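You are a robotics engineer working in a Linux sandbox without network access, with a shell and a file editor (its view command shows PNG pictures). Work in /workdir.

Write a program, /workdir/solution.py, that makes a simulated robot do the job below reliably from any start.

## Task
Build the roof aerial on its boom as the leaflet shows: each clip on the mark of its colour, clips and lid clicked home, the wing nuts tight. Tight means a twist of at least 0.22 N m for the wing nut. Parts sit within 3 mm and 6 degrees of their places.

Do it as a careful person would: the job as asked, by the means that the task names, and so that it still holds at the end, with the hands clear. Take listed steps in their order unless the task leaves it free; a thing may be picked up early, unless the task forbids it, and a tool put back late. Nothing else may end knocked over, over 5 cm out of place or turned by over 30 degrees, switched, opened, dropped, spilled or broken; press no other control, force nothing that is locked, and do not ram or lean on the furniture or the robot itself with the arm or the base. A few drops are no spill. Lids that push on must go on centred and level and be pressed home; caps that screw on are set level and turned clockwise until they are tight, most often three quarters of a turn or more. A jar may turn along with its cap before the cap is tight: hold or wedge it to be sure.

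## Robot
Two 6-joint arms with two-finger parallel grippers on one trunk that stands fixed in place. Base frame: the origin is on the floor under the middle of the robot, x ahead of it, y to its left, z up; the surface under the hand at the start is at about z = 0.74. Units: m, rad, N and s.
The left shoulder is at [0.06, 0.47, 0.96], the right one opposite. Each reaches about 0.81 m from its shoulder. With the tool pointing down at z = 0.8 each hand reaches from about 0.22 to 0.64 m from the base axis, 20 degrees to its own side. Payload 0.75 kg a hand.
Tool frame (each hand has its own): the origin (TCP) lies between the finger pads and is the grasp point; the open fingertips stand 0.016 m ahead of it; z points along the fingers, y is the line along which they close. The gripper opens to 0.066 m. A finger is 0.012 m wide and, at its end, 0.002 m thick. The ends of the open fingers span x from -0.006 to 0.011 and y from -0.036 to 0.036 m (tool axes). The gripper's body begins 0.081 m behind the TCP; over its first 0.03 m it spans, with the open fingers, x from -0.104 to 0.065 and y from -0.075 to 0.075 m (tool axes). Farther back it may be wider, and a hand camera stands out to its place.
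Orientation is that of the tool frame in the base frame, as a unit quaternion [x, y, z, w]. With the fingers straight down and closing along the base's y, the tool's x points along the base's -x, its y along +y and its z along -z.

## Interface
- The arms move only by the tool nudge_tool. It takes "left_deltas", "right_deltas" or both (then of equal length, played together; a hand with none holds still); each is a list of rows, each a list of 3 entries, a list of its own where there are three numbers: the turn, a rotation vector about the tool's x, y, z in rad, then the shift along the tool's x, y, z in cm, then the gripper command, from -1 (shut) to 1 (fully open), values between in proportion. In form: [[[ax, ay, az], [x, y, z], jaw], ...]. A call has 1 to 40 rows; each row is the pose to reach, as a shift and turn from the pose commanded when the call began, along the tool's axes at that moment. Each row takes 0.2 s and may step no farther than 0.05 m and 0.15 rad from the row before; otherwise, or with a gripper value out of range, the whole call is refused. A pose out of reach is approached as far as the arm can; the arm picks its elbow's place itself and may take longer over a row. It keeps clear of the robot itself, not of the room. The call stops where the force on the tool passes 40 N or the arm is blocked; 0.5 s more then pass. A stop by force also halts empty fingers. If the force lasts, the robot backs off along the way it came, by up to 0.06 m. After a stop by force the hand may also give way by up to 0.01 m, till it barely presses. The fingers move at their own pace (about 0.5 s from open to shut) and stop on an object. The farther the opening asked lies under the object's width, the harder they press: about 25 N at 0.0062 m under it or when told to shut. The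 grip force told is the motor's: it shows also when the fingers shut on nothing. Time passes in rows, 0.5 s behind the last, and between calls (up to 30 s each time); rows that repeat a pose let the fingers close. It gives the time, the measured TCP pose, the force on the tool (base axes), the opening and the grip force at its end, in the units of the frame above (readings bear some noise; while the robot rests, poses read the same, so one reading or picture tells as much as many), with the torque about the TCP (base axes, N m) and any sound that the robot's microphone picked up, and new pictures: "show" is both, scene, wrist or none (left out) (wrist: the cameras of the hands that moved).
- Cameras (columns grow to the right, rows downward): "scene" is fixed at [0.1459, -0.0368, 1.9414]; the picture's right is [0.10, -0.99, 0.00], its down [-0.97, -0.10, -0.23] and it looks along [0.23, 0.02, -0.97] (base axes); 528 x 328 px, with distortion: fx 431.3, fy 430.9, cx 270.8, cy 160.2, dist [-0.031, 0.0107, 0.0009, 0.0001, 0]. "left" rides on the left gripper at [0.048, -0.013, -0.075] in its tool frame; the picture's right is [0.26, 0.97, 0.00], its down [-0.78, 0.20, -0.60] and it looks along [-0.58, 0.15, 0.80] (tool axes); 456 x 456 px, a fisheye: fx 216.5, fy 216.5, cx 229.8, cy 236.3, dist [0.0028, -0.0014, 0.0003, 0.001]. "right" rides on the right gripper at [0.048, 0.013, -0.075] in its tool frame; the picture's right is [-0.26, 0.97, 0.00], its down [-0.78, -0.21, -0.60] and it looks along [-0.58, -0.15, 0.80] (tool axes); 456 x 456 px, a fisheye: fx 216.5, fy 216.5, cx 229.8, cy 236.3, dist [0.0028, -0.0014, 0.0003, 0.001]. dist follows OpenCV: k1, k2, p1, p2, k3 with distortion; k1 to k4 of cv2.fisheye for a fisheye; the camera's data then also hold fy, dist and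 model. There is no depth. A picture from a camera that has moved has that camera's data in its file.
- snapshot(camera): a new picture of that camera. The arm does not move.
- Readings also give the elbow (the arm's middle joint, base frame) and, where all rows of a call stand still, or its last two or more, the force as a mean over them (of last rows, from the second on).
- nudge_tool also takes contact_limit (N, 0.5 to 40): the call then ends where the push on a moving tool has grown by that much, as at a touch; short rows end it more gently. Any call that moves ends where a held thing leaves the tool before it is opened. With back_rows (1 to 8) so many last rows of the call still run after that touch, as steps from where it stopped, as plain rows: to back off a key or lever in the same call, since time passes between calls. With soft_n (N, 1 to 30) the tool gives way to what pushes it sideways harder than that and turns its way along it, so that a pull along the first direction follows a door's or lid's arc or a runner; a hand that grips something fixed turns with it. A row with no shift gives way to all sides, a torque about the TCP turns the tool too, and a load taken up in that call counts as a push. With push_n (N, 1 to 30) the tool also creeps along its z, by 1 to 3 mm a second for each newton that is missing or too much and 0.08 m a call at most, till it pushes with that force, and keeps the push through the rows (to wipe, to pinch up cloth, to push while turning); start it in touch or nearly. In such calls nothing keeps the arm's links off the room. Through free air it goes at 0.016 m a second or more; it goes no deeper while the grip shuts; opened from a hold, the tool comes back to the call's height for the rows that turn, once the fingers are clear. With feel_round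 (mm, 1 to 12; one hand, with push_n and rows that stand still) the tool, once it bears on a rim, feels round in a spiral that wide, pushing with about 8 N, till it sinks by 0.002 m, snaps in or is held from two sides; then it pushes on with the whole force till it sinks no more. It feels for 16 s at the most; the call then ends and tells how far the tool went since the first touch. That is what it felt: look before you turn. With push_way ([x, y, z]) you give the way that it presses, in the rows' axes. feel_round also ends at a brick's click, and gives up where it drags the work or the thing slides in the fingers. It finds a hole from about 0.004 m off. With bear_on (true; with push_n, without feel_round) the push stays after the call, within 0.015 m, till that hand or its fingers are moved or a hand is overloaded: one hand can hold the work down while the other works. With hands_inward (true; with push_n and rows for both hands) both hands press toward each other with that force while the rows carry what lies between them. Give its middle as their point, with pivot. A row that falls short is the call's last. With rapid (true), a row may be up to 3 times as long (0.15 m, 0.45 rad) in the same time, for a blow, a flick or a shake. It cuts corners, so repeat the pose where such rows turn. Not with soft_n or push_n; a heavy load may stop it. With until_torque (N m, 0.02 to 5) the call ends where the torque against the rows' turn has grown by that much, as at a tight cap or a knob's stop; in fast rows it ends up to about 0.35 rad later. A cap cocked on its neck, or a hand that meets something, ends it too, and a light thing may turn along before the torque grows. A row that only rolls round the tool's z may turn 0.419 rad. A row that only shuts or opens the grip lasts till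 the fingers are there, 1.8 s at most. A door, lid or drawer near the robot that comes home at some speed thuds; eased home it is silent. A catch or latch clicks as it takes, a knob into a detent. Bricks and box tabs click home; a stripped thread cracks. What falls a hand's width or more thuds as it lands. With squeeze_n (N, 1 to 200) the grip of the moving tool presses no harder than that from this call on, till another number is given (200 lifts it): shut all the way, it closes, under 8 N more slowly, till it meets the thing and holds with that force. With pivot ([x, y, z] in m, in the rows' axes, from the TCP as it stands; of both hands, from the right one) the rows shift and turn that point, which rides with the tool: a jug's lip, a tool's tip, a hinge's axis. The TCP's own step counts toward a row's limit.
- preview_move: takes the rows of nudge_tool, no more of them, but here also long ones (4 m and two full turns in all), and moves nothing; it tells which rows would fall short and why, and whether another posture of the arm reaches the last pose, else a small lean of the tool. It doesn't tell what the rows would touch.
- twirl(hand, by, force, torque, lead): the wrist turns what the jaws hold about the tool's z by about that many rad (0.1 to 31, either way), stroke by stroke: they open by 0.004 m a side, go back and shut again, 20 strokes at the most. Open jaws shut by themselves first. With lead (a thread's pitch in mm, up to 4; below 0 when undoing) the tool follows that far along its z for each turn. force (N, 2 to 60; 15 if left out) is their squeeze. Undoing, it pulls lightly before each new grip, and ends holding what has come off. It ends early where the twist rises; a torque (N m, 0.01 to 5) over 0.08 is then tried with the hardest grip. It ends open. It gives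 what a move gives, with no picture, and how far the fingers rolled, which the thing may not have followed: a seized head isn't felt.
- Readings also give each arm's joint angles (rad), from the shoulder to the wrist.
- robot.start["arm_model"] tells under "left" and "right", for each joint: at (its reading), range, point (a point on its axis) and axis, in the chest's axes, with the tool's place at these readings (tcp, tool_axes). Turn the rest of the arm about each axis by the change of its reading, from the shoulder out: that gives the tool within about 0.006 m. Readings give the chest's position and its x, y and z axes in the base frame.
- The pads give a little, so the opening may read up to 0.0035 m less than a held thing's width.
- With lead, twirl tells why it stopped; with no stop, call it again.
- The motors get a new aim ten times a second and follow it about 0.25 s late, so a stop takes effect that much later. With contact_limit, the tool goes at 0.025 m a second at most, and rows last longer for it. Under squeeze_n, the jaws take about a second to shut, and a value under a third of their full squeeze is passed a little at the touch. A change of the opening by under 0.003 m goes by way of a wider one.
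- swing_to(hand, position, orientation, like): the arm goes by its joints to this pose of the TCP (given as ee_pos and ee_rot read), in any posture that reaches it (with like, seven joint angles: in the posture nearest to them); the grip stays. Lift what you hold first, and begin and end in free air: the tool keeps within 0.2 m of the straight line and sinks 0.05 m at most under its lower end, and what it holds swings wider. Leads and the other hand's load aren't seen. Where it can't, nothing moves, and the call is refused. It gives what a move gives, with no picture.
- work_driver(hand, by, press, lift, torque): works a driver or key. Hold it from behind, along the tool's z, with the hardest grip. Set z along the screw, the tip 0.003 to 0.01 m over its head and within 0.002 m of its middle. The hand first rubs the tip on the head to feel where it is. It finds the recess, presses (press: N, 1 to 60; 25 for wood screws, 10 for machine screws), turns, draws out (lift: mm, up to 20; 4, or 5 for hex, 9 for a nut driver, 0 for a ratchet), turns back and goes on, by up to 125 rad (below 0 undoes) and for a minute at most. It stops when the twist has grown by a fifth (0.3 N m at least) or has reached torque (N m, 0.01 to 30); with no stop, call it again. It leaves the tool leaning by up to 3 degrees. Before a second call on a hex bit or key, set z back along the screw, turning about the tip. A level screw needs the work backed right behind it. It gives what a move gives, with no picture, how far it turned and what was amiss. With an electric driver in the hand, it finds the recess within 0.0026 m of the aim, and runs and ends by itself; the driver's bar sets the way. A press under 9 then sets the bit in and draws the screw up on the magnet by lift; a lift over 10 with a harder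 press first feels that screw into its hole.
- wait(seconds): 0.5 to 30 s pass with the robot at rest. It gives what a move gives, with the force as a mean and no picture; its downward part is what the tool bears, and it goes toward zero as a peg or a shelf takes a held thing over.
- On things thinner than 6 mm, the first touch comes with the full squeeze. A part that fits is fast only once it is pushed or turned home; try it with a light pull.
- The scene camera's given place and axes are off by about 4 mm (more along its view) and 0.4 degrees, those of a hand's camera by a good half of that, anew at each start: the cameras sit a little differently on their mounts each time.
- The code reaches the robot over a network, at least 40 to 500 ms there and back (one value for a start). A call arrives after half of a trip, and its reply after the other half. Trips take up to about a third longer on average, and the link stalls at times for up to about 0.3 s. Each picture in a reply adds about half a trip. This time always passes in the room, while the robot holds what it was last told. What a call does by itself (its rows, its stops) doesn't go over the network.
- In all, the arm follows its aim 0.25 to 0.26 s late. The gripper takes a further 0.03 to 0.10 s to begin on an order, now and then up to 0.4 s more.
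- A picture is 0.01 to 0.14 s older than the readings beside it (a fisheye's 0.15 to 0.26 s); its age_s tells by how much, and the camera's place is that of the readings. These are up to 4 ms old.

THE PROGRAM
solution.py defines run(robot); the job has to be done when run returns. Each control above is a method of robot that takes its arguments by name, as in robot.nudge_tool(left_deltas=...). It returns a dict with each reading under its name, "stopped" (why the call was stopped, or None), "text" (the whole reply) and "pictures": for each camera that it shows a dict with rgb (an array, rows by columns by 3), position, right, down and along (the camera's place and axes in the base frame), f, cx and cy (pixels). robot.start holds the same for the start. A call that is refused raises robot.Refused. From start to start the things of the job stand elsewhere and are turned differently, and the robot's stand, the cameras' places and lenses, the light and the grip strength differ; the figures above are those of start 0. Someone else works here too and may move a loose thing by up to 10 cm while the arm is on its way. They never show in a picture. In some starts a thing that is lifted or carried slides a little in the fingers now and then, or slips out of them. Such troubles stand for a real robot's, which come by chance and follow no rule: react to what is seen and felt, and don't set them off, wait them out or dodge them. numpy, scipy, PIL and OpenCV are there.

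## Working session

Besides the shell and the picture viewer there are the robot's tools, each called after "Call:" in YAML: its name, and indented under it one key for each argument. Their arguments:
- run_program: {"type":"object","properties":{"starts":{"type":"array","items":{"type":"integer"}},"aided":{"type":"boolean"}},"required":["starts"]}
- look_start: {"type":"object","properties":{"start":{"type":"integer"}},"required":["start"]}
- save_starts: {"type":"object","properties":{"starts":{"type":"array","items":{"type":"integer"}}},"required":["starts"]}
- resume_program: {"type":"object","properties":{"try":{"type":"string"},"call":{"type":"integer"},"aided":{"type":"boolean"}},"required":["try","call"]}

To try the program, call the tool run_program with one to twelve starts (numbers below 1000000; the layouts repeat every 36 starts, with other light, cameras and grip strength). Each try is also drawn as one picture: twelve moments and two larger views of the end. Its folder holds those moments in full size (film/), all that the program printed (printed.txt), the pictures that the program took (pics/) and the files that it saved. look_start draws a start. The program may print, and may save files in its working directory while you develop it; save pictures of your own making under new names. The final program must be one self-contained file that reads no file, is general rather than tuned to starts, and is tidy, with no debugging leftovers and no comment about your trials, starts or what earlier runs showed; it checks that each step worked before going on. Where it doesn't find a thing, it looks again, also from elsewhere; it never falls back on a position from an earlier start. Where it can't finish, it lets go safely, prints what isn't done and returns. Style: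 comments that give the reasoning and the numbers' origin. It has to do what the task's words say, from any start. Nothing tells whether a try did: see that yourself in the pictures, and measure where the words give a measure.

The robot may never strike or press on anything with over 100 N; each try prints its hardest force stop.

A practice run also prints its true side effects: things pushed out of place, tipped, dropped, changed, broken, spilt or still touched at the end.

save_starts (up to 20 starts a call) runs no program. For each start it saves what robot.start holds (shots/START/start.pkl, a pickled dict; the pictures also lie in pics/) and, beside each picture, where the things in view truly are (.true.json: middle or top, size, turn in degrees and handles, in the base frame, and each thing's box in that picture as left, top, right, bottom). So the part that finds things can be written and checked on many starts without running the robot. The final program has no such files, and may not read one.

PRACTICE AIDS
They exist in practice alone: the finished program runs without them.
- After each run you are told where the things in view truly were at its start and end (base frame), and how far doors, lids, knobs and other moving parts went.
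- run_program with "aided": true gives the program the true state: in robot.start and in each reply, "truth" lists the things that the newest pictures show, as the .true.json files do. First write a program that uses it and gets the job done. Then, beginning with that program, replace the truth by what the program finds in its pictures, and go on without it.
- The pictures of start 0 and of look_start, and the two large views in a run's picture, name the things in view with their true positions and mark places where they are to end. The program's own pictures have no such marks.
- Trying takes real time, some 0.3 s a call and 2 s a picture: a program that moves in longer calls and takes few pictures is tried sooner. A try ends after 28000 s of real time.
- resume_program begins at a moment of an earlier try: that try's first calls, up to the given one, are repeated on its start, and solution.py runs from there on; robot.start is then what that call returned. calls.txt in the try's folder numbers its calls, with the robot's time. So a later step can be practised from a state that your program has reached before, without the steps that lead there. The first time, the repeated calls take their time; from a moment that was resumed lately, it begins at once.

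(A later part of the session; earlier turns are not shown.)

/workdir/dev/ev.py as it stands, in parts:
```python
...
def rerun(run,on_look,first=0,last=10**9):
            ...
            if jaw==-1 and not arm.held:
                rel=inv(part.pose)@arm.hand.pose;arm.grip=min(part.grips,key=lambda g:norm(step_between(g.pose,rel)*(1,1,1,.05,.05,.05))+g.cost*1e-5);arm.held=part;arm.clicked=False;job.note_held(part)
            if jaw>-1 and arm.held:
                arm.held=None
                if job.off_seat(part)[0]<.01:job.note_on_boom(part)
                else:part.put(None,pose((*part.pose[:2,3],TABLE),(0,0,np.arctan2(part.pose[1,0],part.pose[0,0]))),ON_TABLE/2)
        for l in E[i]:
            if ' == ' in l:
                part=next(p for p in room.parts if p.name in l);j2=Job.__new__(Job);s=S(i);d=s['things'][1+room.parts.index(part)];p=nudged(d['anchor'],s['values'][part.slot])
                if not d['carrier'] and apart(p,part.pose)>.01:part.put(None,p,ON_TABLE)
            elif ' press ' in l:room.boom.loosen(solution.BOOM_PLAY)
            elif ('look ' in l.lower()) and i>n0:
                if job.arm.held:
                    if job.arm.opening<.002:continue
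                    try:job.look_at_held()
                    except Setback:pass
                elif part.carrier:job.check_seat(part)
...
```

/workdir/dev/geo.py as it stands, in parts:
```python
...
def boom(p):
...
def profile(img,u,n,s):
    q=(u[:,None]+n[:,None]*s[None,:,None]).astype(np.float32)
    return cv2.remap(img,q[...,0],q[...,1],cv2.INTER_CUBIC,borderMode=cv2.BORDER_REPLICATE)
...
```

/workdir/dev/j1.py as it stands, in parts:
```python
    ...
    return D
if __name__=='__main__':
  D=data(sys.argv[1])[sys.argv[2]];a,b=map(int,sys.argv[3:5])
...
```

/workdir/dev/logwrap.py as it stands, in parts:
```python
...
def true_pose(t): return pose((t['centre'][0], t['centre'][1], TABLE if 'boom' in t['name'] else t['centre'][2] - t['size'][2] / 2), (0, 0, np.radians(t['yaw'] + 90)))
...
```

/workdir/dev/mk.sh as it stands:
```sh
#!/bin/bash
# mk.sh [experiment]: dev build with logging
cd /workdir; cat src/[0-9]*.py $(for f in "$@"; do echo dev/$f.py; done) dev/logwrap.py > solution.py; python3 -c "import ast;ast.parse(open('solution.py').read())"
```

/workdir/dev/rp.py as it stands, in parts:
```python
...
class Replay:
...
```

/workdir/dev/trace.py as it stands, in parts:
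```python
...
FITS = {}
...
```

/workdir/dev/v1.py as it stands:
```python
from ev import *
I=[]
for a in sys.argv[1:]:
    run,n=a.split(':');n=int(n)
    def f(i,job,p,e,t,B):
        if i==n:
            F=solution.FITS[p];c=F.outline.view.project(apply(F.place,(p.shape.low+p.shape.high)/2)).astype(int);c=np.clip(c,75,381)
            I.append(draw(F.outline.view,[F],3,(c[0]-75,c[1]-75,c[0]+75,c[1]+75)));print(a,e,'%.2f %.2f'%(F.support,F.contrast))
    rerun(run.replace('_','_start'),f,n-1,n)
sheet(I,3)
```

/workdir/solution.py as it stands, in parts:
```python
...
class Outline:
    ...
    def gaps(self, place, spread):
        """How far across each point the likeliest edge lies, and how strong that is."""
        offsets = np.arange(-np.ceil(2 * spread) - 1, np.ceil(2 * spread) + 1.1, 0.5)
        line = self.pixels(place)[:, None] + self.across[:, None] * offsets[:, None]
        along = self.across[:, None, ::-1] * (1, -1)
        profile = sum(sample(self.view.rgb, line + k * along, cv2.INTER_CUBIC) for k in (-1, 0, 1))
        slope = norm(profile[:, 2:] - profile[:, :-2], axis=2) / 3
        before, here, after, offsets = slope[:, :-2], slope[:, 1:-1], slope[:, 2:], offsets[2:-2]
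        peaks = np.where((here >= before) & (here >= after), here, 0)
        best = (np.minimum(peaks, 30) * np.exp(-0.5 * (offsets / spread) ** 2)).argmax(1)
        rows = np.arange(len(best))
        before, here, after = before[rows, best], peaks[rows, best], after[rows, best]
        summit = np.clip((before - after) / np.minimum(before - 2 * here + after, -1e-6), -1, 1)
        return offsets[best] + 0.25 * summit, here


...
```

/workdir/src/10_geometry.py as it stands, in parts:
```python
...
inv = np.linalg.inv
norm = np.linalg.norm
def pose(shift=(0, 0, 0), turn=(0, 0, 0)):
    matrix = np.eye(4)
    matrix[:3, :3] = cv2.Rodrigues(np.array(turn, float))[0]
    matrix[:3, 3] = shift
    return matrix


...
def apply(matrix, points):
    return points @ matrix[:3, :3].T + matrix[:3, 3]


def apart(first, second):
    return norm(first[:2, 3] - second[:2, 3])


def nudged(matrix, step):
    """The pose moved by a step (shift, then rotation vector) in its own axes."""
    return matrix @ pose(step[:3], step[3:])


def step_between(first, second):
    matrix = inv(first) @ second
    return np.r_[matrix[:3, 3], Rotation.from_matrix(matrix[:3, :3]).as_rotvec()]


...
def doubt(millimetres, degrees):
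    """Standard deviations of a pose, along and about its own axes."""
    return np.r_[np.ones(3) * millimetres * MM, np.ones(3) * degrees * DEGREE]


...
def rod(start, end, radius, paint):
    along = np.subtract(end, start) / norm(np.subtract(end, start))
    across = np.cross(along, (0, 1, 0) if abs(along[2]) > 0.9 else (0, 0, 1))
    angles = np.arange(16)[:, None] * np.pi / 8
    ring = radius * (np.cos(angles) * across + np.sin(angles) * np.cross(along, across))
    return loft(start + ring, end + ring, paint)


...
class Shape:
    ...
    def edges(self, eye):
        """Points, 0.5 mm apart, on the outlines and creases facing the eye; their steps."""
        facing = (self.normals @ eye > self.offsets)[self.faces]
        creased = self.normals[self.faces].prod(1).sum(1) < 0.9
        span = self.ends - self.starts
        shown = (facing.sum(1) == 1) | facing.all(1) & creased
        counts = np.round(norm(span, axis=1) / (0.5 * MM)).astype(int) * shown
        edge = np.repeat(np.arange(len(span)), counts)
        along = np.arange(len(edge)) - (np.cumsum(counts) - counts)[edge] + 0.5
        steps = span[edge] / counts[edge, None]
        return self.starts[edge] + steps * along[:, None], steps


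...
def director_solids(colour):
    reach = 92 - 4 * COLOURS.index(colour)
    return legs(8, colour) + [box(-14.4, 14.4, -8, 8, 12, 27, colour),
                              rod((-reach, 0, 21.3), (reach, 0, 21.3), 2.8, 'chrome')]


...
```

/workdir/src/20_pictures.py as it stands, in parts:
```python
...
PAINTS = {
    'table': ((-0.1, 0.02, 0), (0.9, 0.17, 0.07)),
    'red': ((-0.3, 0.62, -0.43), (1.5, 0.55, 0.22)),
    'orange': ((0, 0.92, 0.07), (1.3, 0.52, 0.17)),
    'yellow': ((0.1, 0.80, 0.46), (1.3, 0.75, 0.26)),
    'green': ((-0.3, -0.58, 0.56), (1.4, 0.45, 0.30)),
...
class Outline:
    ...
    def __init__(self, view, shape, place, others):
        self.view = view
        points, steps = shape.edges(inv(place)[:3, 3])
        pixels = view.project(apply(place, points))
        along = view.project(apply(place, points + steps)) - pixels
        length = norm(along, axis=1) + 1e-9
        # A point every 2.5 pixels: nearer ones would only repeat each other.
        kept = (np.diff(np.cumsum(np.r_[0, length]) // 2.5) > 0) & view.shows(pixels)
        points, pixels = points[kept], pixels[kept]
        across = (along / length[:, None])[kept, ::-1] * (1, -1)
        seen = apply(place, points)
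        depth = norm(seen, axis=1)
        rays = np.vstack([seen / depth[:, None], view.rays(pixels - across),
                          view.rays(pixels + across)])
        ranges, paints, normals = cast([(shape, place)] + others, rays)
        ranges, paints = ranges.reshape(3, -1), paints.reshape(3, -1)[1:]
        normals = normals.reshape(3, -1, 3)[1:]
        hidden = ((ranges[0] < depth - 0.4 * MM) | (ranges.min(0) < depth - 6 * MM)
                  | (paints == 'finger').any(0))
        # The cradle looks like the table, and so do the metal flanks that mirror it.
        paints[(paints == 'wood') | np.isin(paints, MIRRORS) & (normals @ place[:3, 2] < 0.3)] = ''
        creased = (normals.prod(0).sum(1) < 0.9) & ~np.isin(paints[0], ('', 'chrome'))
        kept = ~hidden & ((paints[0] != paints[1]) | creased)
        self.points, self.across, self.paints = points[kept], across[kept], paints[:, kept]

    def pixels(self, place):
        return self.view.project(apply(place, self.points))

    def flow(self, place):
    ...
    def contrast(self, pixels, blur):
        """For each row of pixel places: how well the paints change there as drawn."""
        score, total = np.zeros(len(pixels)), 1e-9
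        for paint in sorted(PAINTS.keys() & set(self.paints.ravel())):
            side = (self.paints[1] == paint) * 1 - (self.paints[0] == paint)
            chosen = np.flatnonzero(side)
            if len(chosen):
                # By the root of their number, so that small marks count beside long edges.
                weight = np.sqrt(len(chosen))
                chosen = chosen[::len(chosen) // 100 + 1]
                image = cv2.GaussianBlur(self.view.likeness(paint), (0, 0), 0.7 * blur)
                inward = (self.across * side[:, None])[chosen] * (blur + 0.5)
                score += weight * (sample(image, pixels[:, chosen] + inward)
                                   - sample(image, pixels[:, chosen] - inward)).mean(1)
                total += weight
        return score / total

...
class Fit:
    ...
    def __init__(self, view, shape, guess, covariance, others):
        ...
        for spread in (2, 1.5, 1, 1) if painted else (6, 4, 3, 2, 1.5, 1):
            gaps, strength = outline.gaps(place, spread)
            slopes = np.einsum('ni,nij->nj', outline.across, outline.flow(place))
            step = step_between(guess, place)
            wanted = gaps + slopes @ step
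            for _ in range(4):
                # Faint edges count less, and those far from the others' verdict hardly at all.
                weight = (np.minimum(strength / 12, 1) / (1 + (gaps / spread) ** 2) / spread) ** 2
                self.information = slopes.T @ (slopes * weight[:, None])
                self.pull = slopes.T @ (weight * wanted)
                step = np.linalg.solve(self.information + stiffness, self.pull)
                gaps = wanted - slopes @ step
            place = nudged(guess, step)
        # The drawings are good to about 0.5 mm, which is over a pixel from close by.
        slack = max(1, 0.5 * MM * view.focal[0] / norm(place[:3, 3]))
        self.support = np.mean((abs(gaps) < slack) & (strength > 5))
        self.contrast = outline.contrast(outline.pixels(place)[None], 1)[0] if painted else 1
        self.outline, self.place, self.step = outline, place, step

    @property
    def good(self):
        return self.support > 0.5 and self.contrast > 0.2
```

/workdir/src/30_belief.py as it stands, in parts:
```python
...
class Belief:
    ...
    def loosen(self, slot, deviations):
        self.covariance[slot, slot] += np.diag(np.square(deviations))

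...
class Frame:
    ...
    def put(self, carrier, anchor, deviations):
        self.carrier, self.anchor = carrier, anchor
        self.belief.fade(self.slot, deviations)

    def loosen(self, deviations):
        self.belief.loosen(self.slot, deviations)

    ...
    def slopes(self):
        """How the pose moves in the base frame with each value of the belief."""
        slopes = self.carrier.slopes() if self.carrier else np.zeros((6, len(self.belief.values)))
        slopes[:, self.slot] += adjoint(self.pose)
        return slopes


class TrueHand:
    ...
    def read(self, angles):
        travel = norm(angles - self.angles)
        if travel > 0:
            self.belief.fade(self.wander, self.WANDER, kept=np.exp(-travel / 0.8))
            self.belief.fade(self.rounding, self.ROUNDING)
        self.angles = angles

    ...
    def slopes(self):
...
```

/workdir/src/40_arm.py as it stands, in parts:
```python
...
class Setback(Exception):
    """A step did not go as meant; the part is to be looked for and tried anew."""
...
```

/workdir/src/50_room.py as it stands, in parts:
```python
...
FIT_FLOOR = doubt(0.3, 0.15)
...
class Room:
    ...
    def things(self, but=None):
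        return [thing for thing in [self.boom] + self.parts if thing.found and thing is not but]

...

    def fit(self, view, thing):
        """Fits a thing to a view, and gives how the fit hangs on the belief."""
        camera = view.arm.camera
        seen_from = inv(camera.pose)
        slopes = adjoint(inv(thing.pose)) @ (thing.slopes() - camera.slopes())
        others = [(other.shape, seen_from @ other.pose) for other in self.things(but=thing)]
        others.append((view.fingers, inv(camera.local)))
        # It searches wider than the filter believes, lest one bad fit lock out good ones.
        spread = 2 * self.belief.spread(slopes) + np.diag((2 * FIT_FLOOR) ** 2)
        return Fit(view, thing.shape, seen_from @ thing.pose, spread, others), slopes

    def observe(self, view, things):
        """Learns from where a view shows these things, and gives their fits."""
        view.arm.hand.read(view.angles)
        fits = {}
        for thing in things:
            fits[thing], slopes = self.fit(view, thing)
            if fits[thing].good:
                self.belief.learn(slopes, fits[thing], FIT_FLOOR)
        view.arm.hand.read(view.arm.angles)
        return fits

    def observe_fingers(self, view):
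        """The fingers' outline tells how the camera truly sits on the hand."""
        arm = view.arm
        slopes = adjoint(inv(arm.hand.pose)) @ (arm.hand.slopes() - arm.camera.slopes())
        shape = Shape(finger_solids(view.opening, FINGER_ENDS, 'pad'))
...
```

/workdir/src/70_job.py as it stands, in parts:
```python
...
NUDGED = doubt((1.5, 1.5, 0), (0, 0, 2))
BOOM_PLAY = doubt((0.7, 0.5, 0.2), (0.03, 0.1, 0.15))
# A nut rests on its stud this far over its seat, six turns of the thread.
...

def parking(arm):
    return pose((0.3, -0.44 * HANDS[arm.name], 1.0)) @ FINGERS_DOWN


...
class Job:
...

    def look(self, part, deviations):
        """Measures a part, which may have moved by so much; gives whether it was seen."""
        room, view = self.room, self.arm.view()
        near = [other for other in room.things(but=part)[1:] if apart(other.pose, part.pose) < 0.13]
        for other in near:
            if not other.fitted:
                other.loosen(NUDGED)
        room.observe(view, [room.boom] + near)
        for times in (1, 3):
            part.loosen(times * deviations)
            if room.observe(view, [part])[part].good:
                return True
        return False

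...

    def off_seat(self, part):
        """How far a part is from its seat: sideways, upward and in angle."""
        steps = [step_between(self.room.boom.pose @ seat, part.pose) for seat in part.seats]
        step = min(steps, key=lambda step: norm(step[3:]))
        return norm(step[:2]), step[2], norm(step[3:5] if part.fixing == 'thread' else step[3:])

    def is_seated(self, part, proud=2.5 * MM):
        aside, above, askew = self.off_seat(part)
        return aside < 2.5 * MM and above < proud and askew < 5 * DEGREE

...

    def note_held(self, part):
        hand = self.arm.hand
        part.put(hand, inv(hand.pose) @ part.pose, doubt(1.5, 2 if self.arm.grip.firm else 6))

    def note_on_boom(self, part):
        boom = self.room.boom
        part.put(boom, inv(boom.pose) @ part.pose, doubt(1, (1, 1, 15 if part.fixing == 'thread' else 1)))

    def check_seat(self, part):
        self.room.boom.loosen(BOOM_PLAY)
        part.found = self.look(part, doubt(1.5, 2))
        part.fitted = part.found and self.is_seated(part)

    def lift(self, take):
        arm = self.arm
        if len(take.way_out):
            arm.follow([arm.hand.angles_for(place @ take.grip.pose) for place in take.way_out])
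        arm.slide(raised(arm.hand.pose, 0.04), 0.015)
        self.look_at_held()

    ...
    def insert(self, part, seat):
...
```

View /workdir/tmp/a.png

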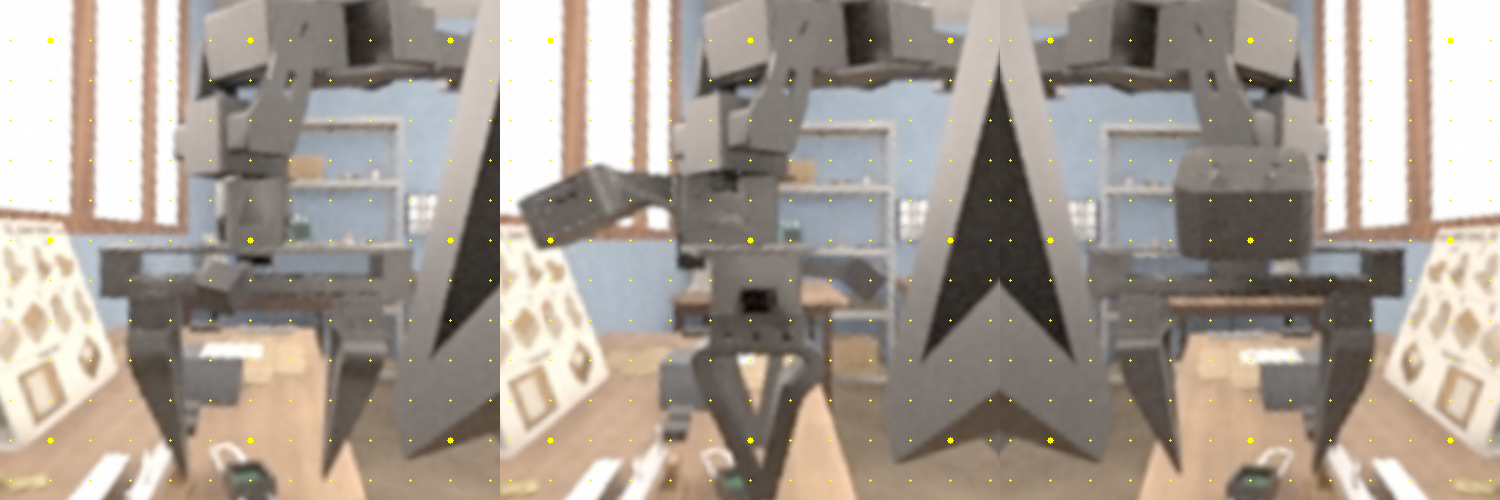

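```bash
cd /workdir/dev && sed -i "s/if p.name in l)/if f' {p.name} ' in l)/" ev.py && python3 v1.py 021_51:373 021_51:380 021_51:286 021_37:585 021_37:156 021_51:914
```

```text
021_51:373 [-1.5  0.6 -3.4  0.4  3.8] 0.68 0.20
021_51:380 [ 2.9 -1.4 -5.7  0.9 -4.8] 0.62 0.28
021_51:286 [ 0.4 -1.  -1.1 -1.9  6.7] 0.64 0.20
021_37:585 [0.1 2.  0.5 0.8 0.2] 0.64 0.10
021_37:156 [ 0.3 -0.3 -0.5  0.8 -0.4] 0.78 0.31Traceback (most recent call last):
  File "/workdir/dev/v1.py", line 9, in <module>
    rerun(run.replace('_','_start'),f,n-1,n)
    ~~~~~^^^^^^^^^^^^^^^^^^^^^^^^^^^^^^^^^^^
  File "/workdir/dev/ev.py", line 43, in rerun
    on_look(i,job,part,e,t,B)
    ~~~~~~~^^^^^^^^^^^^^^^^^^
  File "/workdir/dev/v1.py", line 7, in f
    F=solution.FITS[p];c=F.outline.view.project(apply(F.place,(p.shape.low+p.shape.high)/2)).astype(int);c=np.clip(c,75,381)
                         ^^^^^^^^^
AttributeError: 'Fit' object has no attribute 'outline'
```

View /workdir/tmp/a.png

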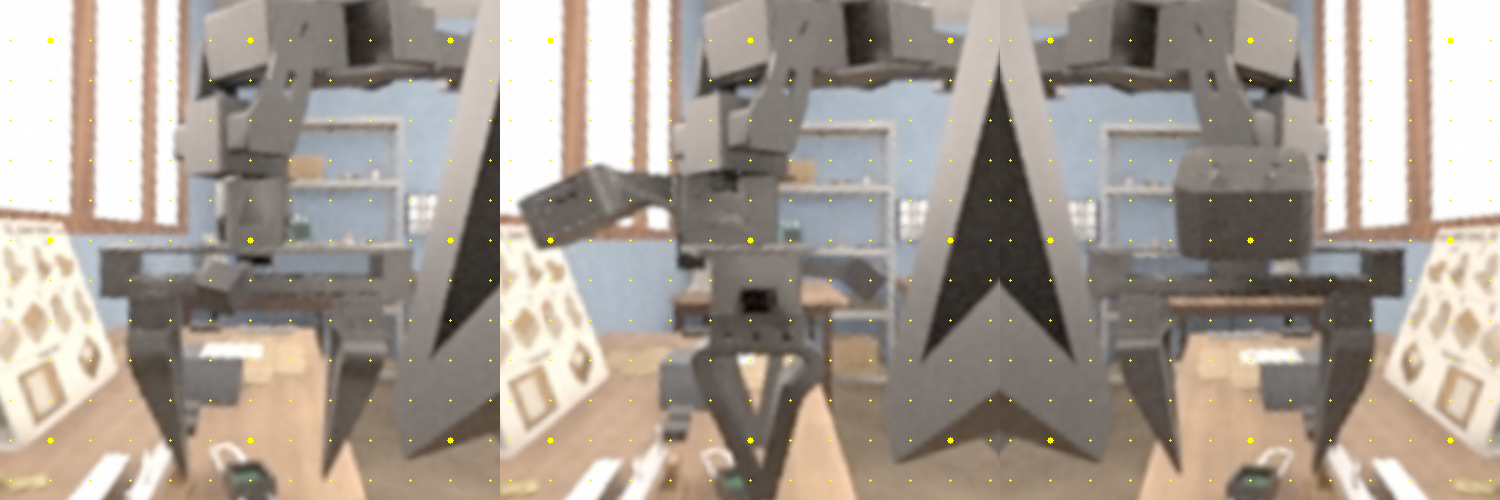

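```bash
cd /workdir/dev && rm ../tmp/a.png; python3 v1.py 021_51:373 021_51:380 021_51:286 021_37:585 021_37:156 021_37:464
```

```text
021_51:373 [-1.5  0.6 -3.4  0.4  3.8] 0.68 0.20
021_51:380 [ 2.9 -1.4 -5.7  0.9 -4.8] 0.62 0.28
021_51:286 [ 0.4 -1.  -1.1 -1.9  6.7] 0.64 0.20
021_37:585 [0.1 2.  0.5 0.8 0.2] 0.64 0.10
021_37:156 [ 0.3 -0.3 -0.5  0.8 -0.4] 0.78 0.31
021_37:464 [-0.1  1.2 -0.4  0.5 -0. ] 0.99 0.58
```

View /workdir/tmp/a.png

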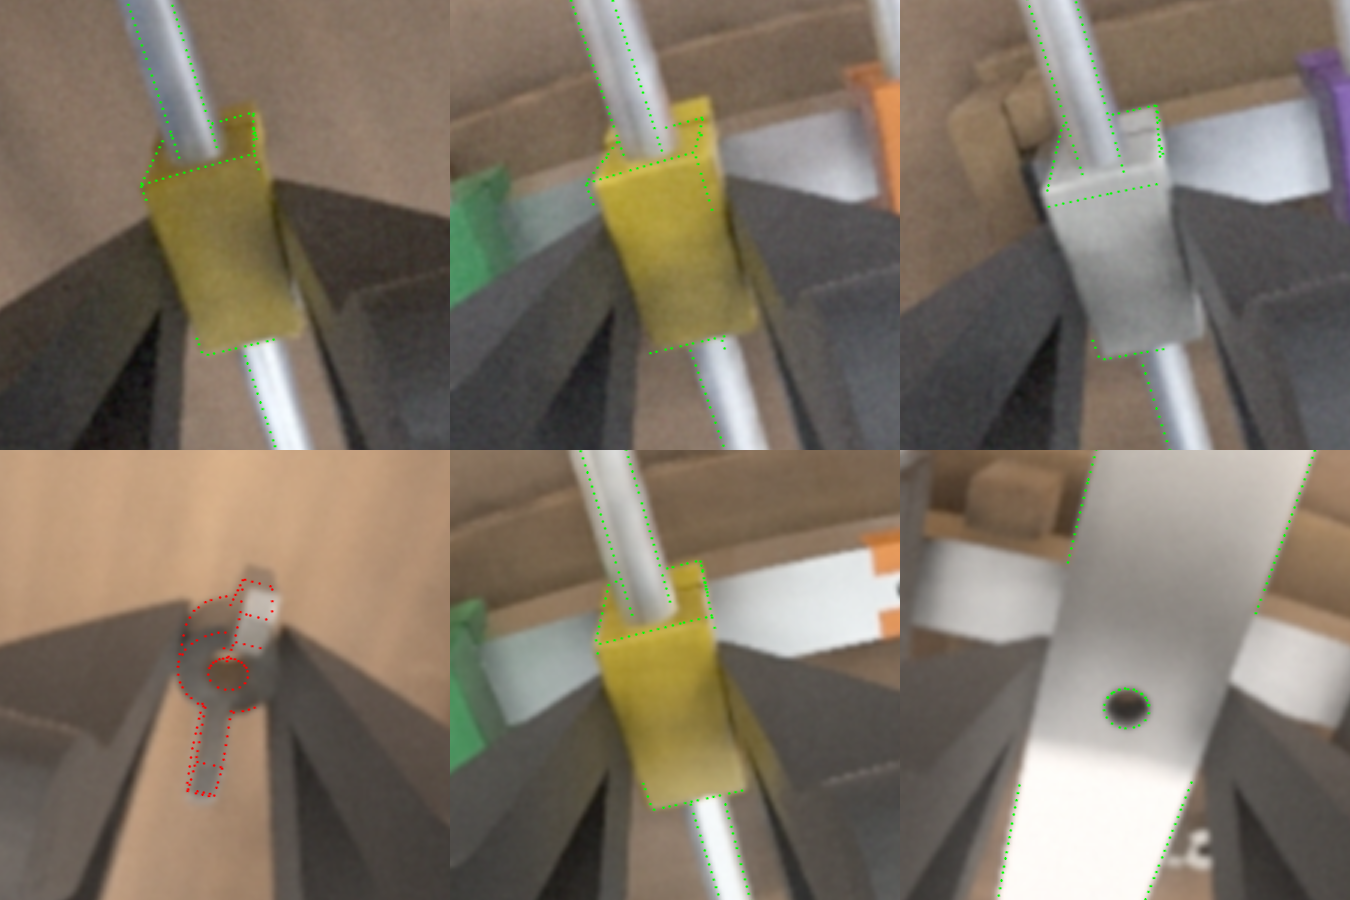

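```bash
cd /workdir/dev && cat > v2.py <<'E'
from ev import *
from multiprocessing import Pool
def one(a):
    run,_,last=a.partition(':');R=[];P={}
    def f(i,job,p,e,t,B):
        kind=('hover' if job.off_seat(p)[0]<.01 else 'held') if job.arm.held else 'seated' if p.carrier else 'free';F=solution.FITS[p]
        if job.arm.held:
            loc=apply(inv(job.arm.hand.pose)@job.room.boom.pose@inv(true_pose(B)),np.array(t['centre']))*1e3
            if 'l' in P and norm(loc-P['l'])>3 and os.environ.get('V'):print(run,i,p.name,'moved in hand',loc-P['l'])
            P['l']=loc
        else:P.clear()
        R.append((p.name.rstrip(' 123').split()[-1],kind,e,F.support,F.contrast,run,i))
    rerun(run.replace('_','_start'),f,0,int(last or 10**9));return R
if __name__=='__main__':
    R=sum(Pool(2).map(one,sys.argv[1:],1),[]);pickle.dump(R,open('../tmp/v2.pk','wb'))
    for key in sorted({r[:2] for r in R}):
        if key[1] in os.environ.get('K','hover seated'):
            E=np.array([r[2] for r in R if r[:2]==key]);S=np.array([r[3:5] for r in R if r[:2]==key])
            print('%-9s %-6s'%key,len(E),'mean',E.mean(0),'sd',E.std(0),'max',abs(E).max(0),'min %.2f %.2f'%tuple(S.min(0)))
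E
time V=1 python3 v2.py 021_37 021_51:815 021_52:374
```

```text
021_51 680 strap moved in hand [-1.4 -1.1  3.5]
021_37 282 orange director moved in hand [ 0.3  2.2 -2.1]
021_37 341 orange director moved in hand [ 2.3 -2.4  3. ]
021_37 420 lid moved in hand [ 1.7 -0.1 -5. ]
021_37 475 reflector moved in hand [-0.4  0.2  3.1]
021_52 173 blue director moved in hand [ 0.8 -0.9  3.3]
021_52 294 white director moved in hand [1.6 0.2 4.5]
021_52 321 wing nut 1 moved in hand [ 1.  -1.1  3.9]
021_52 341 green director moved in hand [ 1.4  0.8 -3.1]
dipole    hover  4 mean [ 1.2  0.8 -1.3  0.2 -0.1] sd [0.4 0.5 0.5 0.3 0.3] max [1.8 1.4 2.1 0.5 0.5] min 0.83 0.40
dipole    seated 2 mean [ 0.5  0.9 -1.5 -0.2  0.5] sd [0.2 0.1 0.5 0.6 0.2] max [0.7 1.1 2.  0.8 0.8] min 0.90 0.47
director  hover  70 mean [ 0.6  0.1 -1.6 -0.5  0.2] sd [0.8 0.6 1.  1.  1.4] max [3.6 1.5 4.2 2.8 3.2] min 0.51 0.15
director  seated 21 mean [ 0.2  0.4 -1.9  0.1  1.2] sd [0.3 0.4 0.6 0.5 0.9] max [1.1 1.1 4.2 0.9 3.8] min 0.72 0.31
lid       hover  5 mean [ 1.3  1.4 -1.9 -0.1 -0.7] sd [0.5 0.4 0.7 0.5 0.4] max [2.  2.2 2.7 0.8 1.3] min 0.82 0.35
lid       seated 2 mean [ 0.8  1.2 -2.1 -0.1  1.2] sd [0.7 0.  0.6 0.4 0.9] max [1.5 1.2 2.7 0.6 2.1] min 0.81 0.27
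nut       hover  7 mean [ 0.5 -0.1 -0.5 -0.2  0.3] sd [1.1 0.4 2.  0.5 1.8] max [2.  0.7 2.6 1.  3. ] min 0.69 0.17
reflector hover  22 mean [-0.2  1.5 -0.3 -0.1 -0.1] sd [0.4 0.3 0.3 0.4 0.4] max [1.2 2.  1.  0.9 1.3] min 0.95 0.49
reflector seated 2 mean [-0.7  0.9  0.9 -0.2  0.7] sd [0.5 0.6 0.2 0.4 0.2] max [1.2 1.5 1.1 0.7 0.9] min 0.94 0.57
saddle    hover  6 mean [ 0.1  0.4 -0.4  0.1 -0. ] sd [0.6 0.7 0.5 0.4 0.2] max [0.7 1.3 1.  0.6 0.3] min 0.66 0.43
saddle    seated 2 mean [-0.5  1.1 -0.7  0.3  0.2] sd [0.3 0.1 0.4 0.3 0. ] max [0.8 1.2 1.  0.6 0.2] min 0.74 0.49
strap     hover  7 mean [ 0.2 -0.   0.   0.1  0.2] sd [0.5 0.8 0.5 0.3 0.4] max [0.9 1.6 1.1 0.6 1. ] min 0.89 0.46
strap     seated 2 mean [-0.5 -0.   1.   0.1  0.7] sd [0.2 0.5 0.2 0.2 0.1] max [0.6 0.5 1.2 0.3 0.8] min 0.92 0.54
real	1m9.431s
user	2m9.560s
sys	0m3.752s
```

```bash
cd /workdir && python3 - <<'E'
s=open('src/70_job.py').read()
s=s.replace("BOOM_PLAY = doubt((0.7, 0.5, 0.2), (0.03, 0.1, 0.15))","BOOM_PLAY = doubt((0.5, 0.3, 0), (0, 0, 0.1))")
open('src/70_job.py','w').write(s)
E
dev/mk.sh trace; cd dev; python3 v2.py 021_37 021_51:815 021_52:374;  sed 's/draw(F.outline.view,\[F\],3,(c\[0\]-75,c\[1\]-75,c\[0\]+75,c\[1\]+75))/draw(F.outline.view,[F,solution.FITS[job.room.boom]],2)/; s/sheet(I,3)/sheet(I,2)/' v1.py > v3.py; python3 v3.py 021_51:380 021_37:464
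python3 - <<'E'
from rp import *
for r in (37,51,52):
    print({(tuple(t['centre']),t['yaw'],t['tilt']) for n,k,o in Replay(f'021_start{r}').L for t in o.get('truth',[]) if 'boom' in t['name']})
E
```

```text
dipole    hover  4 mean [ 0.9  0.8 -1.2  0.2 -0.2] sd [0.5 0.4 0.5 0.3 0.3] max [1.6 1.2 2.  0.6 0.6] min 0.83 0.40
dipole    seated 2 mean [ 0.5  0.8 -1.6 -0.2  0.7] sd [0.2 0.  0.5 0.6 0.2] max [0.7 0.9 2.1 0.7 0.9] min 0.89 0.47
director  hover  70 mean [ 0.4  0.1 -1.5 -0.4  0.2] sd [0.7 0.6 1.  0.9 1.5] max [2.8 1.7 5.3 2.9 3.6] min 0.56 0.24
director  seated 21 mean [ 0.2  0.4 -1.8  0.1  1.4] sd [0.3 0.4 0.7 0.5 0.9] max [1.1 1.2 4.3 0.9 3.6] min 0.70 0.30
lid       hover  5 mean [ 0.8  1.2 -1.8 -0.1 -0.9] sd [0.5 0.4 0.7 0.5 0.4] max [1.4 1.9 2.8 0.8 1.5] min 0.83 0.35
lid       seated 2 mean [ 0.3  1.  -2.1 -0.1  1.8] sd [0.5 0.1 0.3 0.2 1.1] max [0.9 1.1 2.3 0.3 2.9] min 0.81 0.23
nut       hover  7 mean [-0.5  0.1  0.6 -0.2 -0.4] sd [0.7 0.3 1.6 0.3 0.5] max [1.5 0.6 2.7 0.7 0.9] min 0.70 0.17
reflector hover  22 mean [-0.3  1.4 -0.3 -0.1 -0.1] sd [0.4 0.3 0.3 0.4 0.5] max [1.5 1.9 0.8 1.  1.4] min 0.94 0.49
reflector seated 2 mean [-1.1  0.9  0.7 -0.2  0.5] sd [0.2 0.5 0.1 0.4 0. ] max [1.3 1.4 0.8 0.6 0.6] min 0.95 0.56
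saddle    hover  6 mean [ 1.1 -0.5  0.4  0.2  0. ] sd [1.4 0.9 0.5 0.4 0.2] max [3.2 1.6 1.1 0.7 0.3] min 0.66 0.44
saddle    seated 2 mean [-0.1  0.8 -0.3  0.3  0.3] sd [0.6 0.3 0.4 0.2 0. ] max [0.7 1.1 0.6 0.5 0.3] min 0.74 0.49
strap     hover  7 mean [-0.2 -0.1  0.1  0.1  0. ] sd [0.5 0.8 0.6 0.4 0.4] max [0.8 1.6 1.2 0.6 1. ] min 0.89 0.46
strap     seated 2 mean [-0.6 -0.1  1.   0.1  0.6] sd [0.2 0.5 0.3 0.2 0.2] max [0.8 0.6 1.3 0.3 0.7] min 0.93 0.53
021_51:380 [ 2.9 -1.4 -5.7  0.9 -4.8] 0.62 0.28
021_37:464 [-0.1  1.2 -0.4  0.5 -0. ] 0.99 0.58
{((0.435, 0.01, 0.793), -90.0, 1), ((0.435, 0.01, 0.792), -90.0, 0), ((0.434, 0.01, 0.793), -90.0, 2), ((0.435, 0.01, 0.793), -90.0, 0)}
{((0.436, 0.01, 0.793), -90.0, 5), ((0.436, 0.01, 0.793), -90.0, 1), ((0.435, 0.01, 0.793), -90.0, 1), ((0.436, 0.01, 0.793), -90.0, 3), ((0.435, 0.01, 0.792), -90.0, 0), ((0.435, 0.01, 0.793), -90.0, 0), ((0.434, 0.01, 0.793), -90.0, 2), ((0.436, 0.01, 0.793), -90.0, 2)}
{((0.435, 0.01, 0.793), -90.0, 1), ((0.436, 0.01, 0.793), -90.0, 3), ((0.435, 0.01, 0.792), -90.0, 0), ((0.435, 0.01, 0.793), -90.0, 0), ((0.436, 0.01, 0.793), -90.0, 2)}
```

View /workdir/tmp/a.png

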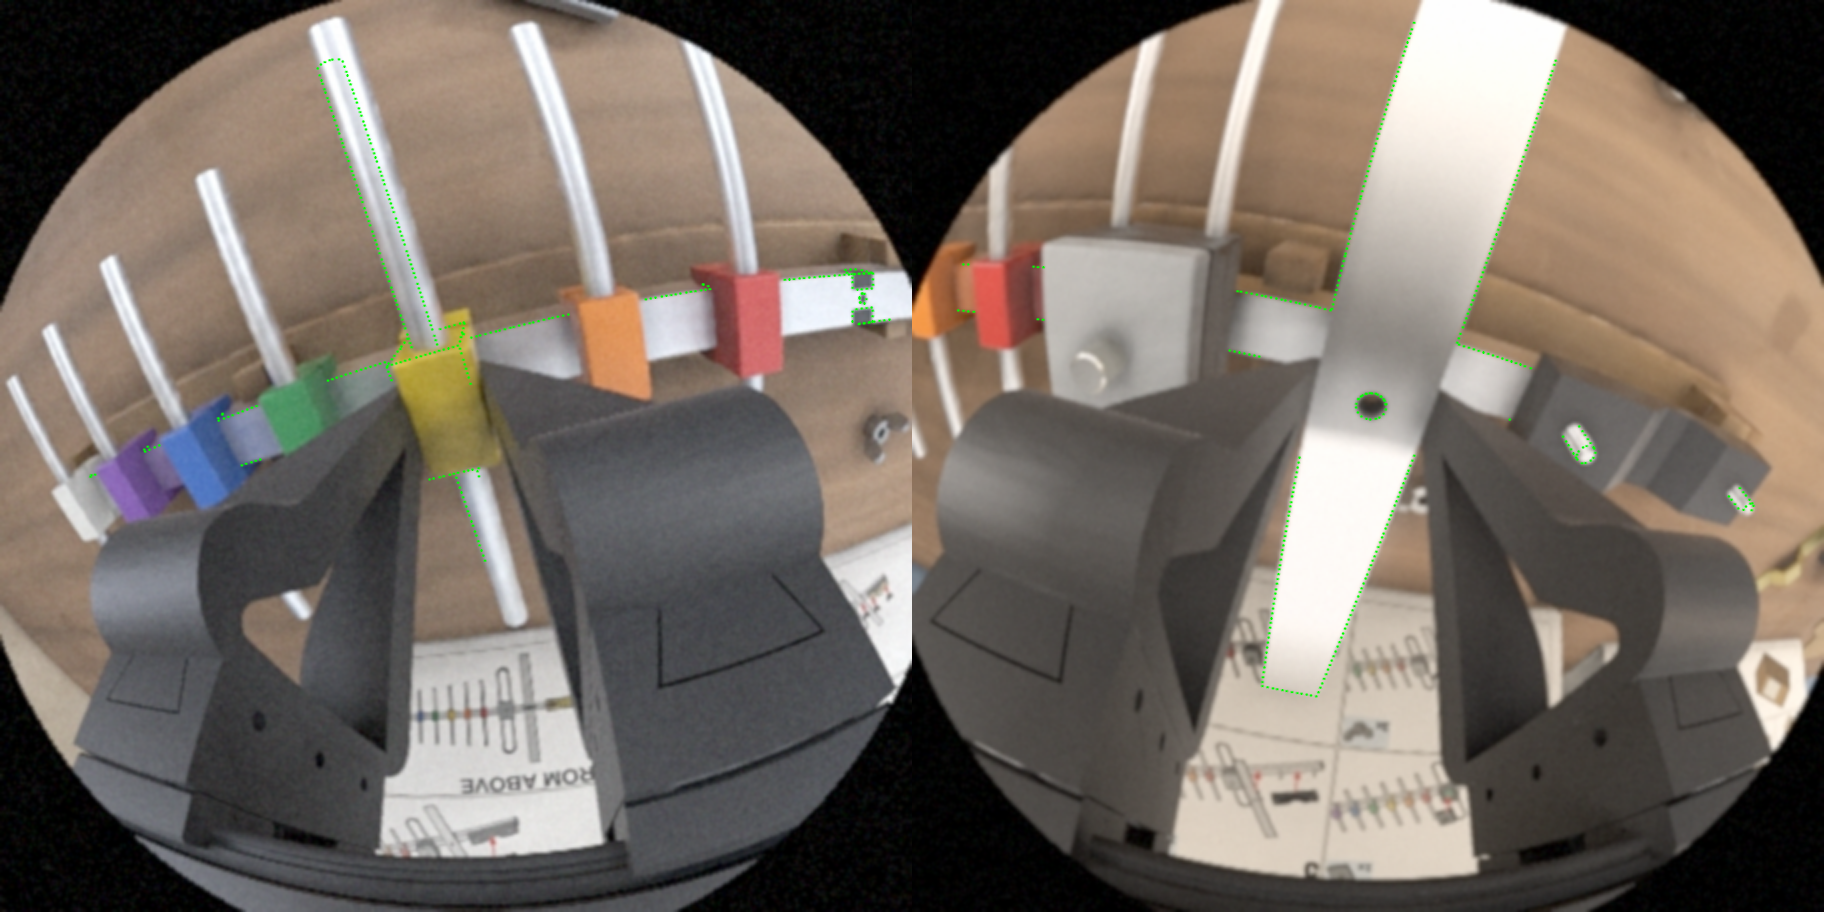

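```bash
cd /workdir && python3 - <<'E'
def sub(f,*pairs):
    s=open(f).read()
    for a,b in pairs:
        assert s.count(a)==1,(f,a,s.count(a));s=s.replace(a,b)
    open(f,'w').write(s)
open('dev/ed.py','w').write('''def sub(f,*pairs):
    f='/workdir/'+f;s=open(f).read()
    for a,b in pairs:
        assert s.count(a)==1,(f,a,s.count(a));s=s.replace(a,b)
    open(f,'w').write(s)
def between(f,a,b,new):
    f='/workdir/'+f;s=open(f).read();i=s.index(a);j=s.index(b,i) if b else len(s);open(f,'w').write(s[:i]+new+s[j:])
''')
sub('src/10_geometry.py',
('''"""Points, 0.5 mm apart, on the outlines and creases facing the eye; their steps."""''','''"""Points, 0.5 mm apart, on the edges facing the eye; their steps; which are creases."""'''),
("steps * along[:, None], steps\n","steps * along[:, None], steps, creased[edge]\n"),
("rod((-reach, 0, 21.3), (reach, 0, 21.3), 2.8, 'chrome')","rod((-reach, 0, 20.5), (reach, 0, 20.5), 3.3, 'chrome')"))
sub('src/20_pictures.py',
("points, steps = shape.edges","points, steps, sharp = shape.edges"),
("points, pixels = points[kept], pixels[kept]","points, pixels, sharp = points[kept], pixels[kept], sharp[kept]"),
("""paints[:, kept]

""","""paints[:, kept]
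        # How wide a polished rod looks depends on the light, so its flanks count little.
        self.worth = np.where((self.paints == 'chrome').any(0) & ~sharp[kept], 0.08, 1)

"""),
("""        for paint in sorted(PAINTS.keys() & set(self.paints.ravel())):
            side = (self.paints[1] == paint) * 1 - (self.paints[0] == paint)
            chosen = np.flatnonzero(side)
""","""        paints = sorted(PAINTS.keys() & set(self.paints.ravel()))
        for paint, worth in itertools.product(paints, np.unique(self.worth)):
            side = (self.paints[1] == paint) * 1 - (self.paints[0] == paint)
            chosen = np.flatnonzero(side * (self.worth == worth))
"""),
("weight = np.sqrt(len(chosen))","weight = np.sqrt(worth * len(chosen))"),
("""                self.information = slopes.T""","""                weight *= outline.worth
                self.information = slopes.T"""),
("self.support = np.mean((abs(gaps) < slack) & (strength > 5))","self.support = np.average((abs(gaps) < slack) & (strength > 5), weights=outline.worth)"),
("""    @property
    def good(self):
        return self.support > 0.5 and self.contrast > 0.2
""","""    @property
    def score(self):
        return self.support + self.contrast

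    @property
    def good(self):
        return self.support > 0.5 and self.contrast > 0.1 and self.score > 0.8
"""))
sub('src/50_room.py',
("def fit(self, view, thing):","def fit(self, view, thing, moved_by=0):"),
("np.diag((2 * FIT_FLOOR) ** 2)","np.diag((2 * FIT_FLOOR) ** 2 + moved_by ** 2)"),
("def observe(self, view, things):","def observe(self, view, things, leeways=()):"),
("""            fits[thing], slopes = self.fit(view, thing)
            if fits[thing].good:
""","""            fits[thing], slopes = self.fit(view, thing)
            moved_by = np.zeros(6)
            for leeway in leeways:
                # A thing is taken to have moved only if that explains the picture clearly better.
                wider, _ = self.fit(view, thing, leeway)
                if wider.good and wider.score > (fits[thing].score + 0.1) * fits[thing].good:
                    fits[thing], moved_by = wider, leeway
            if fits[thing].good:
                thing.loosen(moved_by)
"""))
import sys;sys.path.insert(0,'dev');from ed import *
between('src/70_job.py',"    def look(self","    def off_seat",'''    def look(self, part, leeway):
        """Measures a part, which may have moved by about so much; gives whether it was seen."""
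        room, view = self.room, self.arm.view()
        near = [other for other in room.things(but=part)[1:] if apart(other.pose, part.pose) < 0.13]
        for other in near + [part]:
            if not other.carrier:
                other.loosen(NUDGED)
        room.observe(view, [room.boom] + near)
        return room.observe(view, [part], [leeway, 3 * leeway])[part].good

    def look_at_held(self):
        if not self.look(self.arm.held, 3 * play_between_pads(self.arm.grip)):
            raise Setback('it is not seen in the hand')

''')
between('src/70_job.py',"    def note_held","    def lift",'''    def note_held(self, part):
        # The pads centre the part and square it up; along them it stays as it was seen.
        hand, grip = self.arm.hand, self.arm.grip
        miss = step_between(grip.pose, inv(part.pose) @ hand.pose) * (1, 0, 1, 0, 1, 0)
        part.put(hand, inv(nudged(grip.pose, miss)), play_between_pads(grip) + FIT_FLOOR)

    def note_on_boom(self, part):
        boom = self.room.boom
        seat = min(part.seats, key=lambda seat: norm(step_between(boom.pose @ seat, part.pose)))
        part.put(boom, seat, SEAT_PLAY[part.fixing])

    def check_seat(self, part):
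        self.room.boom.loosen(BOOM_PLAY)
        part.found = self.look(part, doubt(2, 3))
        part.fitted = part.found and self.is_seated(part)

''')
sub('src/70_job.py',("def parking(arm):",'''SEAT_PLAY = {'click': doubt(0.1, 0.2), None: doubt((0.4, 0.4, 0.1), 0.4),
             'thread': doubt(0.2, (0.5, 0.5, 25))}


def play_between_pads(grip):
    """Between the pads a part can slide, and swivel about the line of their closing."""
    closing = abs(grip.pose[:3, 1])
    return doubt(0.6 - 0.55 * closing, 0.2 + 1.0 * closing)


def parking(arm):'''))
E
sed -i 's/wrap(Room, .observe., after=lambda r, \*a:/wrap(Room, "observe", after=lambda r, *a, **k:/' dev/trace.py; dev/mk.sh trace; cd dev; time K="hover seated held free" python3 v2.py 021_37 021_51:815 021_52:374
```

```text
dipole    free   4 mean [ 0.4  0.7 -0.  -0.1  0. ] sd [0.9 0.4 0.1 0.2 0. ] max [1.5 1.1 0.2 0.3 0. ] min 0.86 0.46
dipole    held   3 mean [-0.1  0.7 -0.6 -0.   0.3] sd [0.6 0.2 0.5 0.2 0.1] max [0.9 0.9 1.3 0.3 0.5] min 0.88 0.38
dipole    hover  4 mean [ 0.8 -0.  -0.1 -0.   0. ] sd [0.4 0.3 0.4 0.3 0.3] max [1.4 0.4 0.8 0.4 0.5] min 0.84 0.39
dipole    seated 2 mean [ 0.1 -0.  -0.  -0.1  0.1] sd [0.  0.  0.  0.4 0. ] max [0.1 0.  0.  0.5 0.1] min 0.93 0.46
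director  free   40 mean [ 0.2  1.9  0.2 -0.4  0. ] sd [ 2.6 12.8  0.2  0.7  0. ] max [16.  81.4  0.6  1.8  0.1] min 0.24 -0.01
director  held   55 mean [ 0.  -0.2 -0.6 -0.2  0.2] sd [0.9 0.8 0.7 0.7 2. ] max [ 1.8  2.1  2.7  2.  11.8] min 0.54 0.33
director  hover  70 mean [ 0.1 -0.1 -0.8 -0.3  0.4] sd [0.5 0.5 0.8 0.6 1.1] max [1.2 1.3 3.2 1.5 3.3] min 0.74 0.30
director  seated 21 mean [ 0.   0.  -0.5 -0.1  0.1] sd [0.  0.1 0.1 0.5 0.1] max [0.1 0.2 0.9 1.  0.3] min 0.86 0.32
lid       free   4 mean [-0.5  0.3  0.4  0.   0. ] sd [0.9 0.4 0.2 0.4 0. ] max [1.9 0.9 0.7 0.5 0.1] min 0.93 0.37
lid       held   6 mean [-0.8  1.1 -0.7 -0.2 -0.5] sd [0.8 2.1 1.  0.5 2.4] max [2.3 5.7 2.5 1.1 5.5] min 0.72 0.41
lid       hover  5 mean [ 0.4  0.5 -0.9 -0.1 -0.5] sd [0.5 0.4 0.4 0.4 0.3] max [1.  1.2 1.5 0.7 0.9] min 0.84 0.35
lid       seated 2 mean [ 0.1  0.  -0.5  0.1  0. ] sd [0.  0.  0.  0.3 0. ] max [0.1 0.  0.5 0.4 0. ] min 0.84 0.30
nut       free   13 mean [-0.6 -0.   0.  -0.1  0. ] sd [0.4 0.7 0.2 0.5 0. ] max [1.3 1.2 0.4 0.9 0. ] min 0.83 0.30
nut       held   23 mean [-0.6  0.   0.  -0.2  0.1] sd [0.4 0.7 0.7 0.5 0.5] max [1.6 1.4 1.7 1.  0.9] min 0.75 0.16
nut       hover  7 mean [-0.2 -0.3 -0.8 -0.2 -0.5] sd [0.3 0.3 0.3 0.3 0.3] max [0.5 0.8 1.1 0.7 0.8] min 0.88 0.17
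reflector free   3 mean [-1.2  0.4  0.6  0.1  0.1] sd [0.3 0.5 0.1 0.5 0.1] max [1.5 0.8 0.7 0.8 0.2] min 0.99 0.74
reflector held   4 mean [-1.   0.6 -0.2 -0.1  0.3] sd [0.5 0.4 0.2 0.3 0.1] max [1.6 1.2 0.4 0.6 0.4] min 0.99 0.54
reflector hover  22 mean [-0.9  0.7  0.9 -0.1  0.3] sd [0.3 0.3 0.7 0.3 0.4] max [1.5 1.3 3.2 0.8 1.3] min 0.94 0.50
reflector seated 2 mean [-0.6  0.4  0.6 -0.2  0.2] sd [0.5 0.4 0.  0.4 0. ] max [1.1 0.8 0.6 0.5 0.2] min 0.94 0.54
saddle    free   2 mean [-1.   0.6  0.3 -0.3  0. ] sd [0.  0.8 0.2 0.4 0. ] max [1.  1.4 0.5 0.6 0. ] min 0.73 0.56
saddle    held   2 mean [-0.9  0.4  0.3 -0.1 -0.2] sd [0.2 0.2 0.1 0.5 0.3] max [1.1 0.6 0.4 0.6 0.5] min 0.66 0.46
saddle    hover  6 mean [-0.7  0.2  0.4  0.2  0. ] sd [0.3 0.7 0.3 0.4 0.2] max [1.2 0.9 0.8 0.6 0.4] min 0.66 0.44
saddle    seated 2 mean [-0.8  0.7  0.   0.3  0.1] sd [0.  0.2 0.  0.2 0. ] max [0.9 0.9 0.  0.5 0.2] min 0.73 0.49
strap     free   3 mean [-0.4  0.9  0.4  0.3  0. ] sd [0.4 0.1 0.2 0.2 0. ] max [0.8 1.1 0.6 0.6 0. ] min 0.90 0.66
strap     held   2 mean [-0.3  0.5 -0.4  0.   0.4] sd [0.4 0.3 0.1 0.2 0. ] max [0.7 0.9 0.5 0.2 0.4] min 0.90 0.50
strap     hover  7 mean [-0.4 -0.1  0.1  0.2 -0.1] sd [0.5 0.8 0.6 0.2 0.3] max [1.1 1.1 1.2 0.5 0.5] min 0.89 0.46
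strap     seated 2 mean [-0.9 -0.1  0.5  0.1  0.3] sd [0.  0.8 0.  0.1 0.1] max [1.  0.9 0.5 0.3 0.4] min 0.93 0.47
real	1m45.727s
user	3m12.619s
sys	0m6.563s
```

```bash
cd /workdir && cp solution.py tmp/keep.py && python3 - <<'E'
import sys;sys.path.insert(0,'dev');from ed import *
sub('solution.py',("        slope = norm(profile[:, 2:]","        mean = profile.mean((1, 2), keepdims=True) + 1; profile = np.maximum(profile / mean, 0) ** 2.2 * mean / 2.2\n        slope = norm(profile[:, 2:]"))
E
cd dev; K="hover seated" python3 v2.py 021_37 021_51:815 021_52:374; cp ../tmp/keep.py ../solution.py
```

```text
dipole    hover  4 mean [ 0.3  0.4  0.6 -0.   0. ] sd [0.3 0.1 0.3 0.3 0.3] max [0.8 0.5 1.1 0.4 0.5] min 0.85 0.39
dipole    seated 2 mean [ 0.   0.   0.  -0.1  0.1] sd [0.  0.  0.  0.4 0. ] max [0.  0.  0.  0.5 0.1] min 0.87 0.46
director  hover  70 mean [-0.1 -0.1 -0.3 -0.4  0.4] sd [0.5 0.5 0.6 0.6 0.9] max [1.1 1.6 1.9 1.6 2.8] min 0.76 0.28
director  seated 21 mean [ 0.   0.  -0.5 -0.2  0.1] sd [0.  0.  0.  0.7 0. ] max [0.  0.  0.5 2.  0.2] min 0.80 0.29
lid       hover  5 mean [ 0.2  0.8 -0.7 -0.2 -0.3] sd [0.4 0.3 0.3 0.4 0.2] max [0.7 1.4 1.2 0.7 0.7] min 0.88 0.35
lid       seated 2 mean [ 0.   0.1 -0.5  0.1  0.1] sd [0.  0.  0.  0.3 0. ] max [0.  0.1 0.5 0.4 0.1] min 0.89 0.28
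nut       hover  7 mean [-0.6 -0.2 -0.1 -0.2 -0.2] sd [0.3 0.4 0.3 0.2 0.3] max [0.9 0.7 0.5 0.6 0.5] min 0.83 0.17
reflector hover  22 mean [-0.8  0.9  0.5 -0.1  0.5] sd [0.3 0.3 0.6 0.4 0.4] max [1.4 1.6 2.6 0.8 1.4] min 0.94 0.47
reflector seated 2 mean [-0.4  0.6  0.5 -0.2  0.1] sd [0.5 0.4 0.  0.4 0. ] max [0.9 1.  0.5 0.6 0.1] min 0.96 0.51
saddle    hover  6 mean [-1.2  0.5  0.9  0.2  0.4] sd [0.5 0.4 0.4 0.4 0.2] max [1.8 1.  1.4 0.7 0.9] min 0.66 0.39
saddle    seated 2 mean [-0.9  0.8  0.   0.3  0.1] sd [0.  0.2 0.  0.2 0. ] max [0.9 1.1 0.  0.5 0.1] min 0.72 0.45
strap     hover  7 mean [-0.3 -0.1 -0.2  0.2 -0.1] sd [0.4 1.  0.6 0.3 0.4] max [0.9 1.4 1.  0.6 0.8] min 0.88 0.44
strap     seated 2 mean [-0.8 -0.2  0.5  0.2  0.2] sd [0.1 0.7 0.  0.2 0. ] max [0.9 0.9 0.5 0.4 0.2] min 0.93 0.49
```

```bash
cd /workdir/dev; sed -i 's/draw(F.outline.view,\[F,solution.FITS\[job.room.boom\]\],2)/draw(F.outline.view,[F,solution.FITS[job.room.boom]],4,(40,115,400,240))/; s/sheet(I,2)/sheet(I,1)/' v3.py;  python3 v3.py 021_37:452 021_37:479
```

```text
021_37:452 [-0.8  0.5 -0.   0.5  0.7] 0.74 0.49
021_37:479 [-0.8  1.   1.2  0.1  1. ] 0.98 0.49
```

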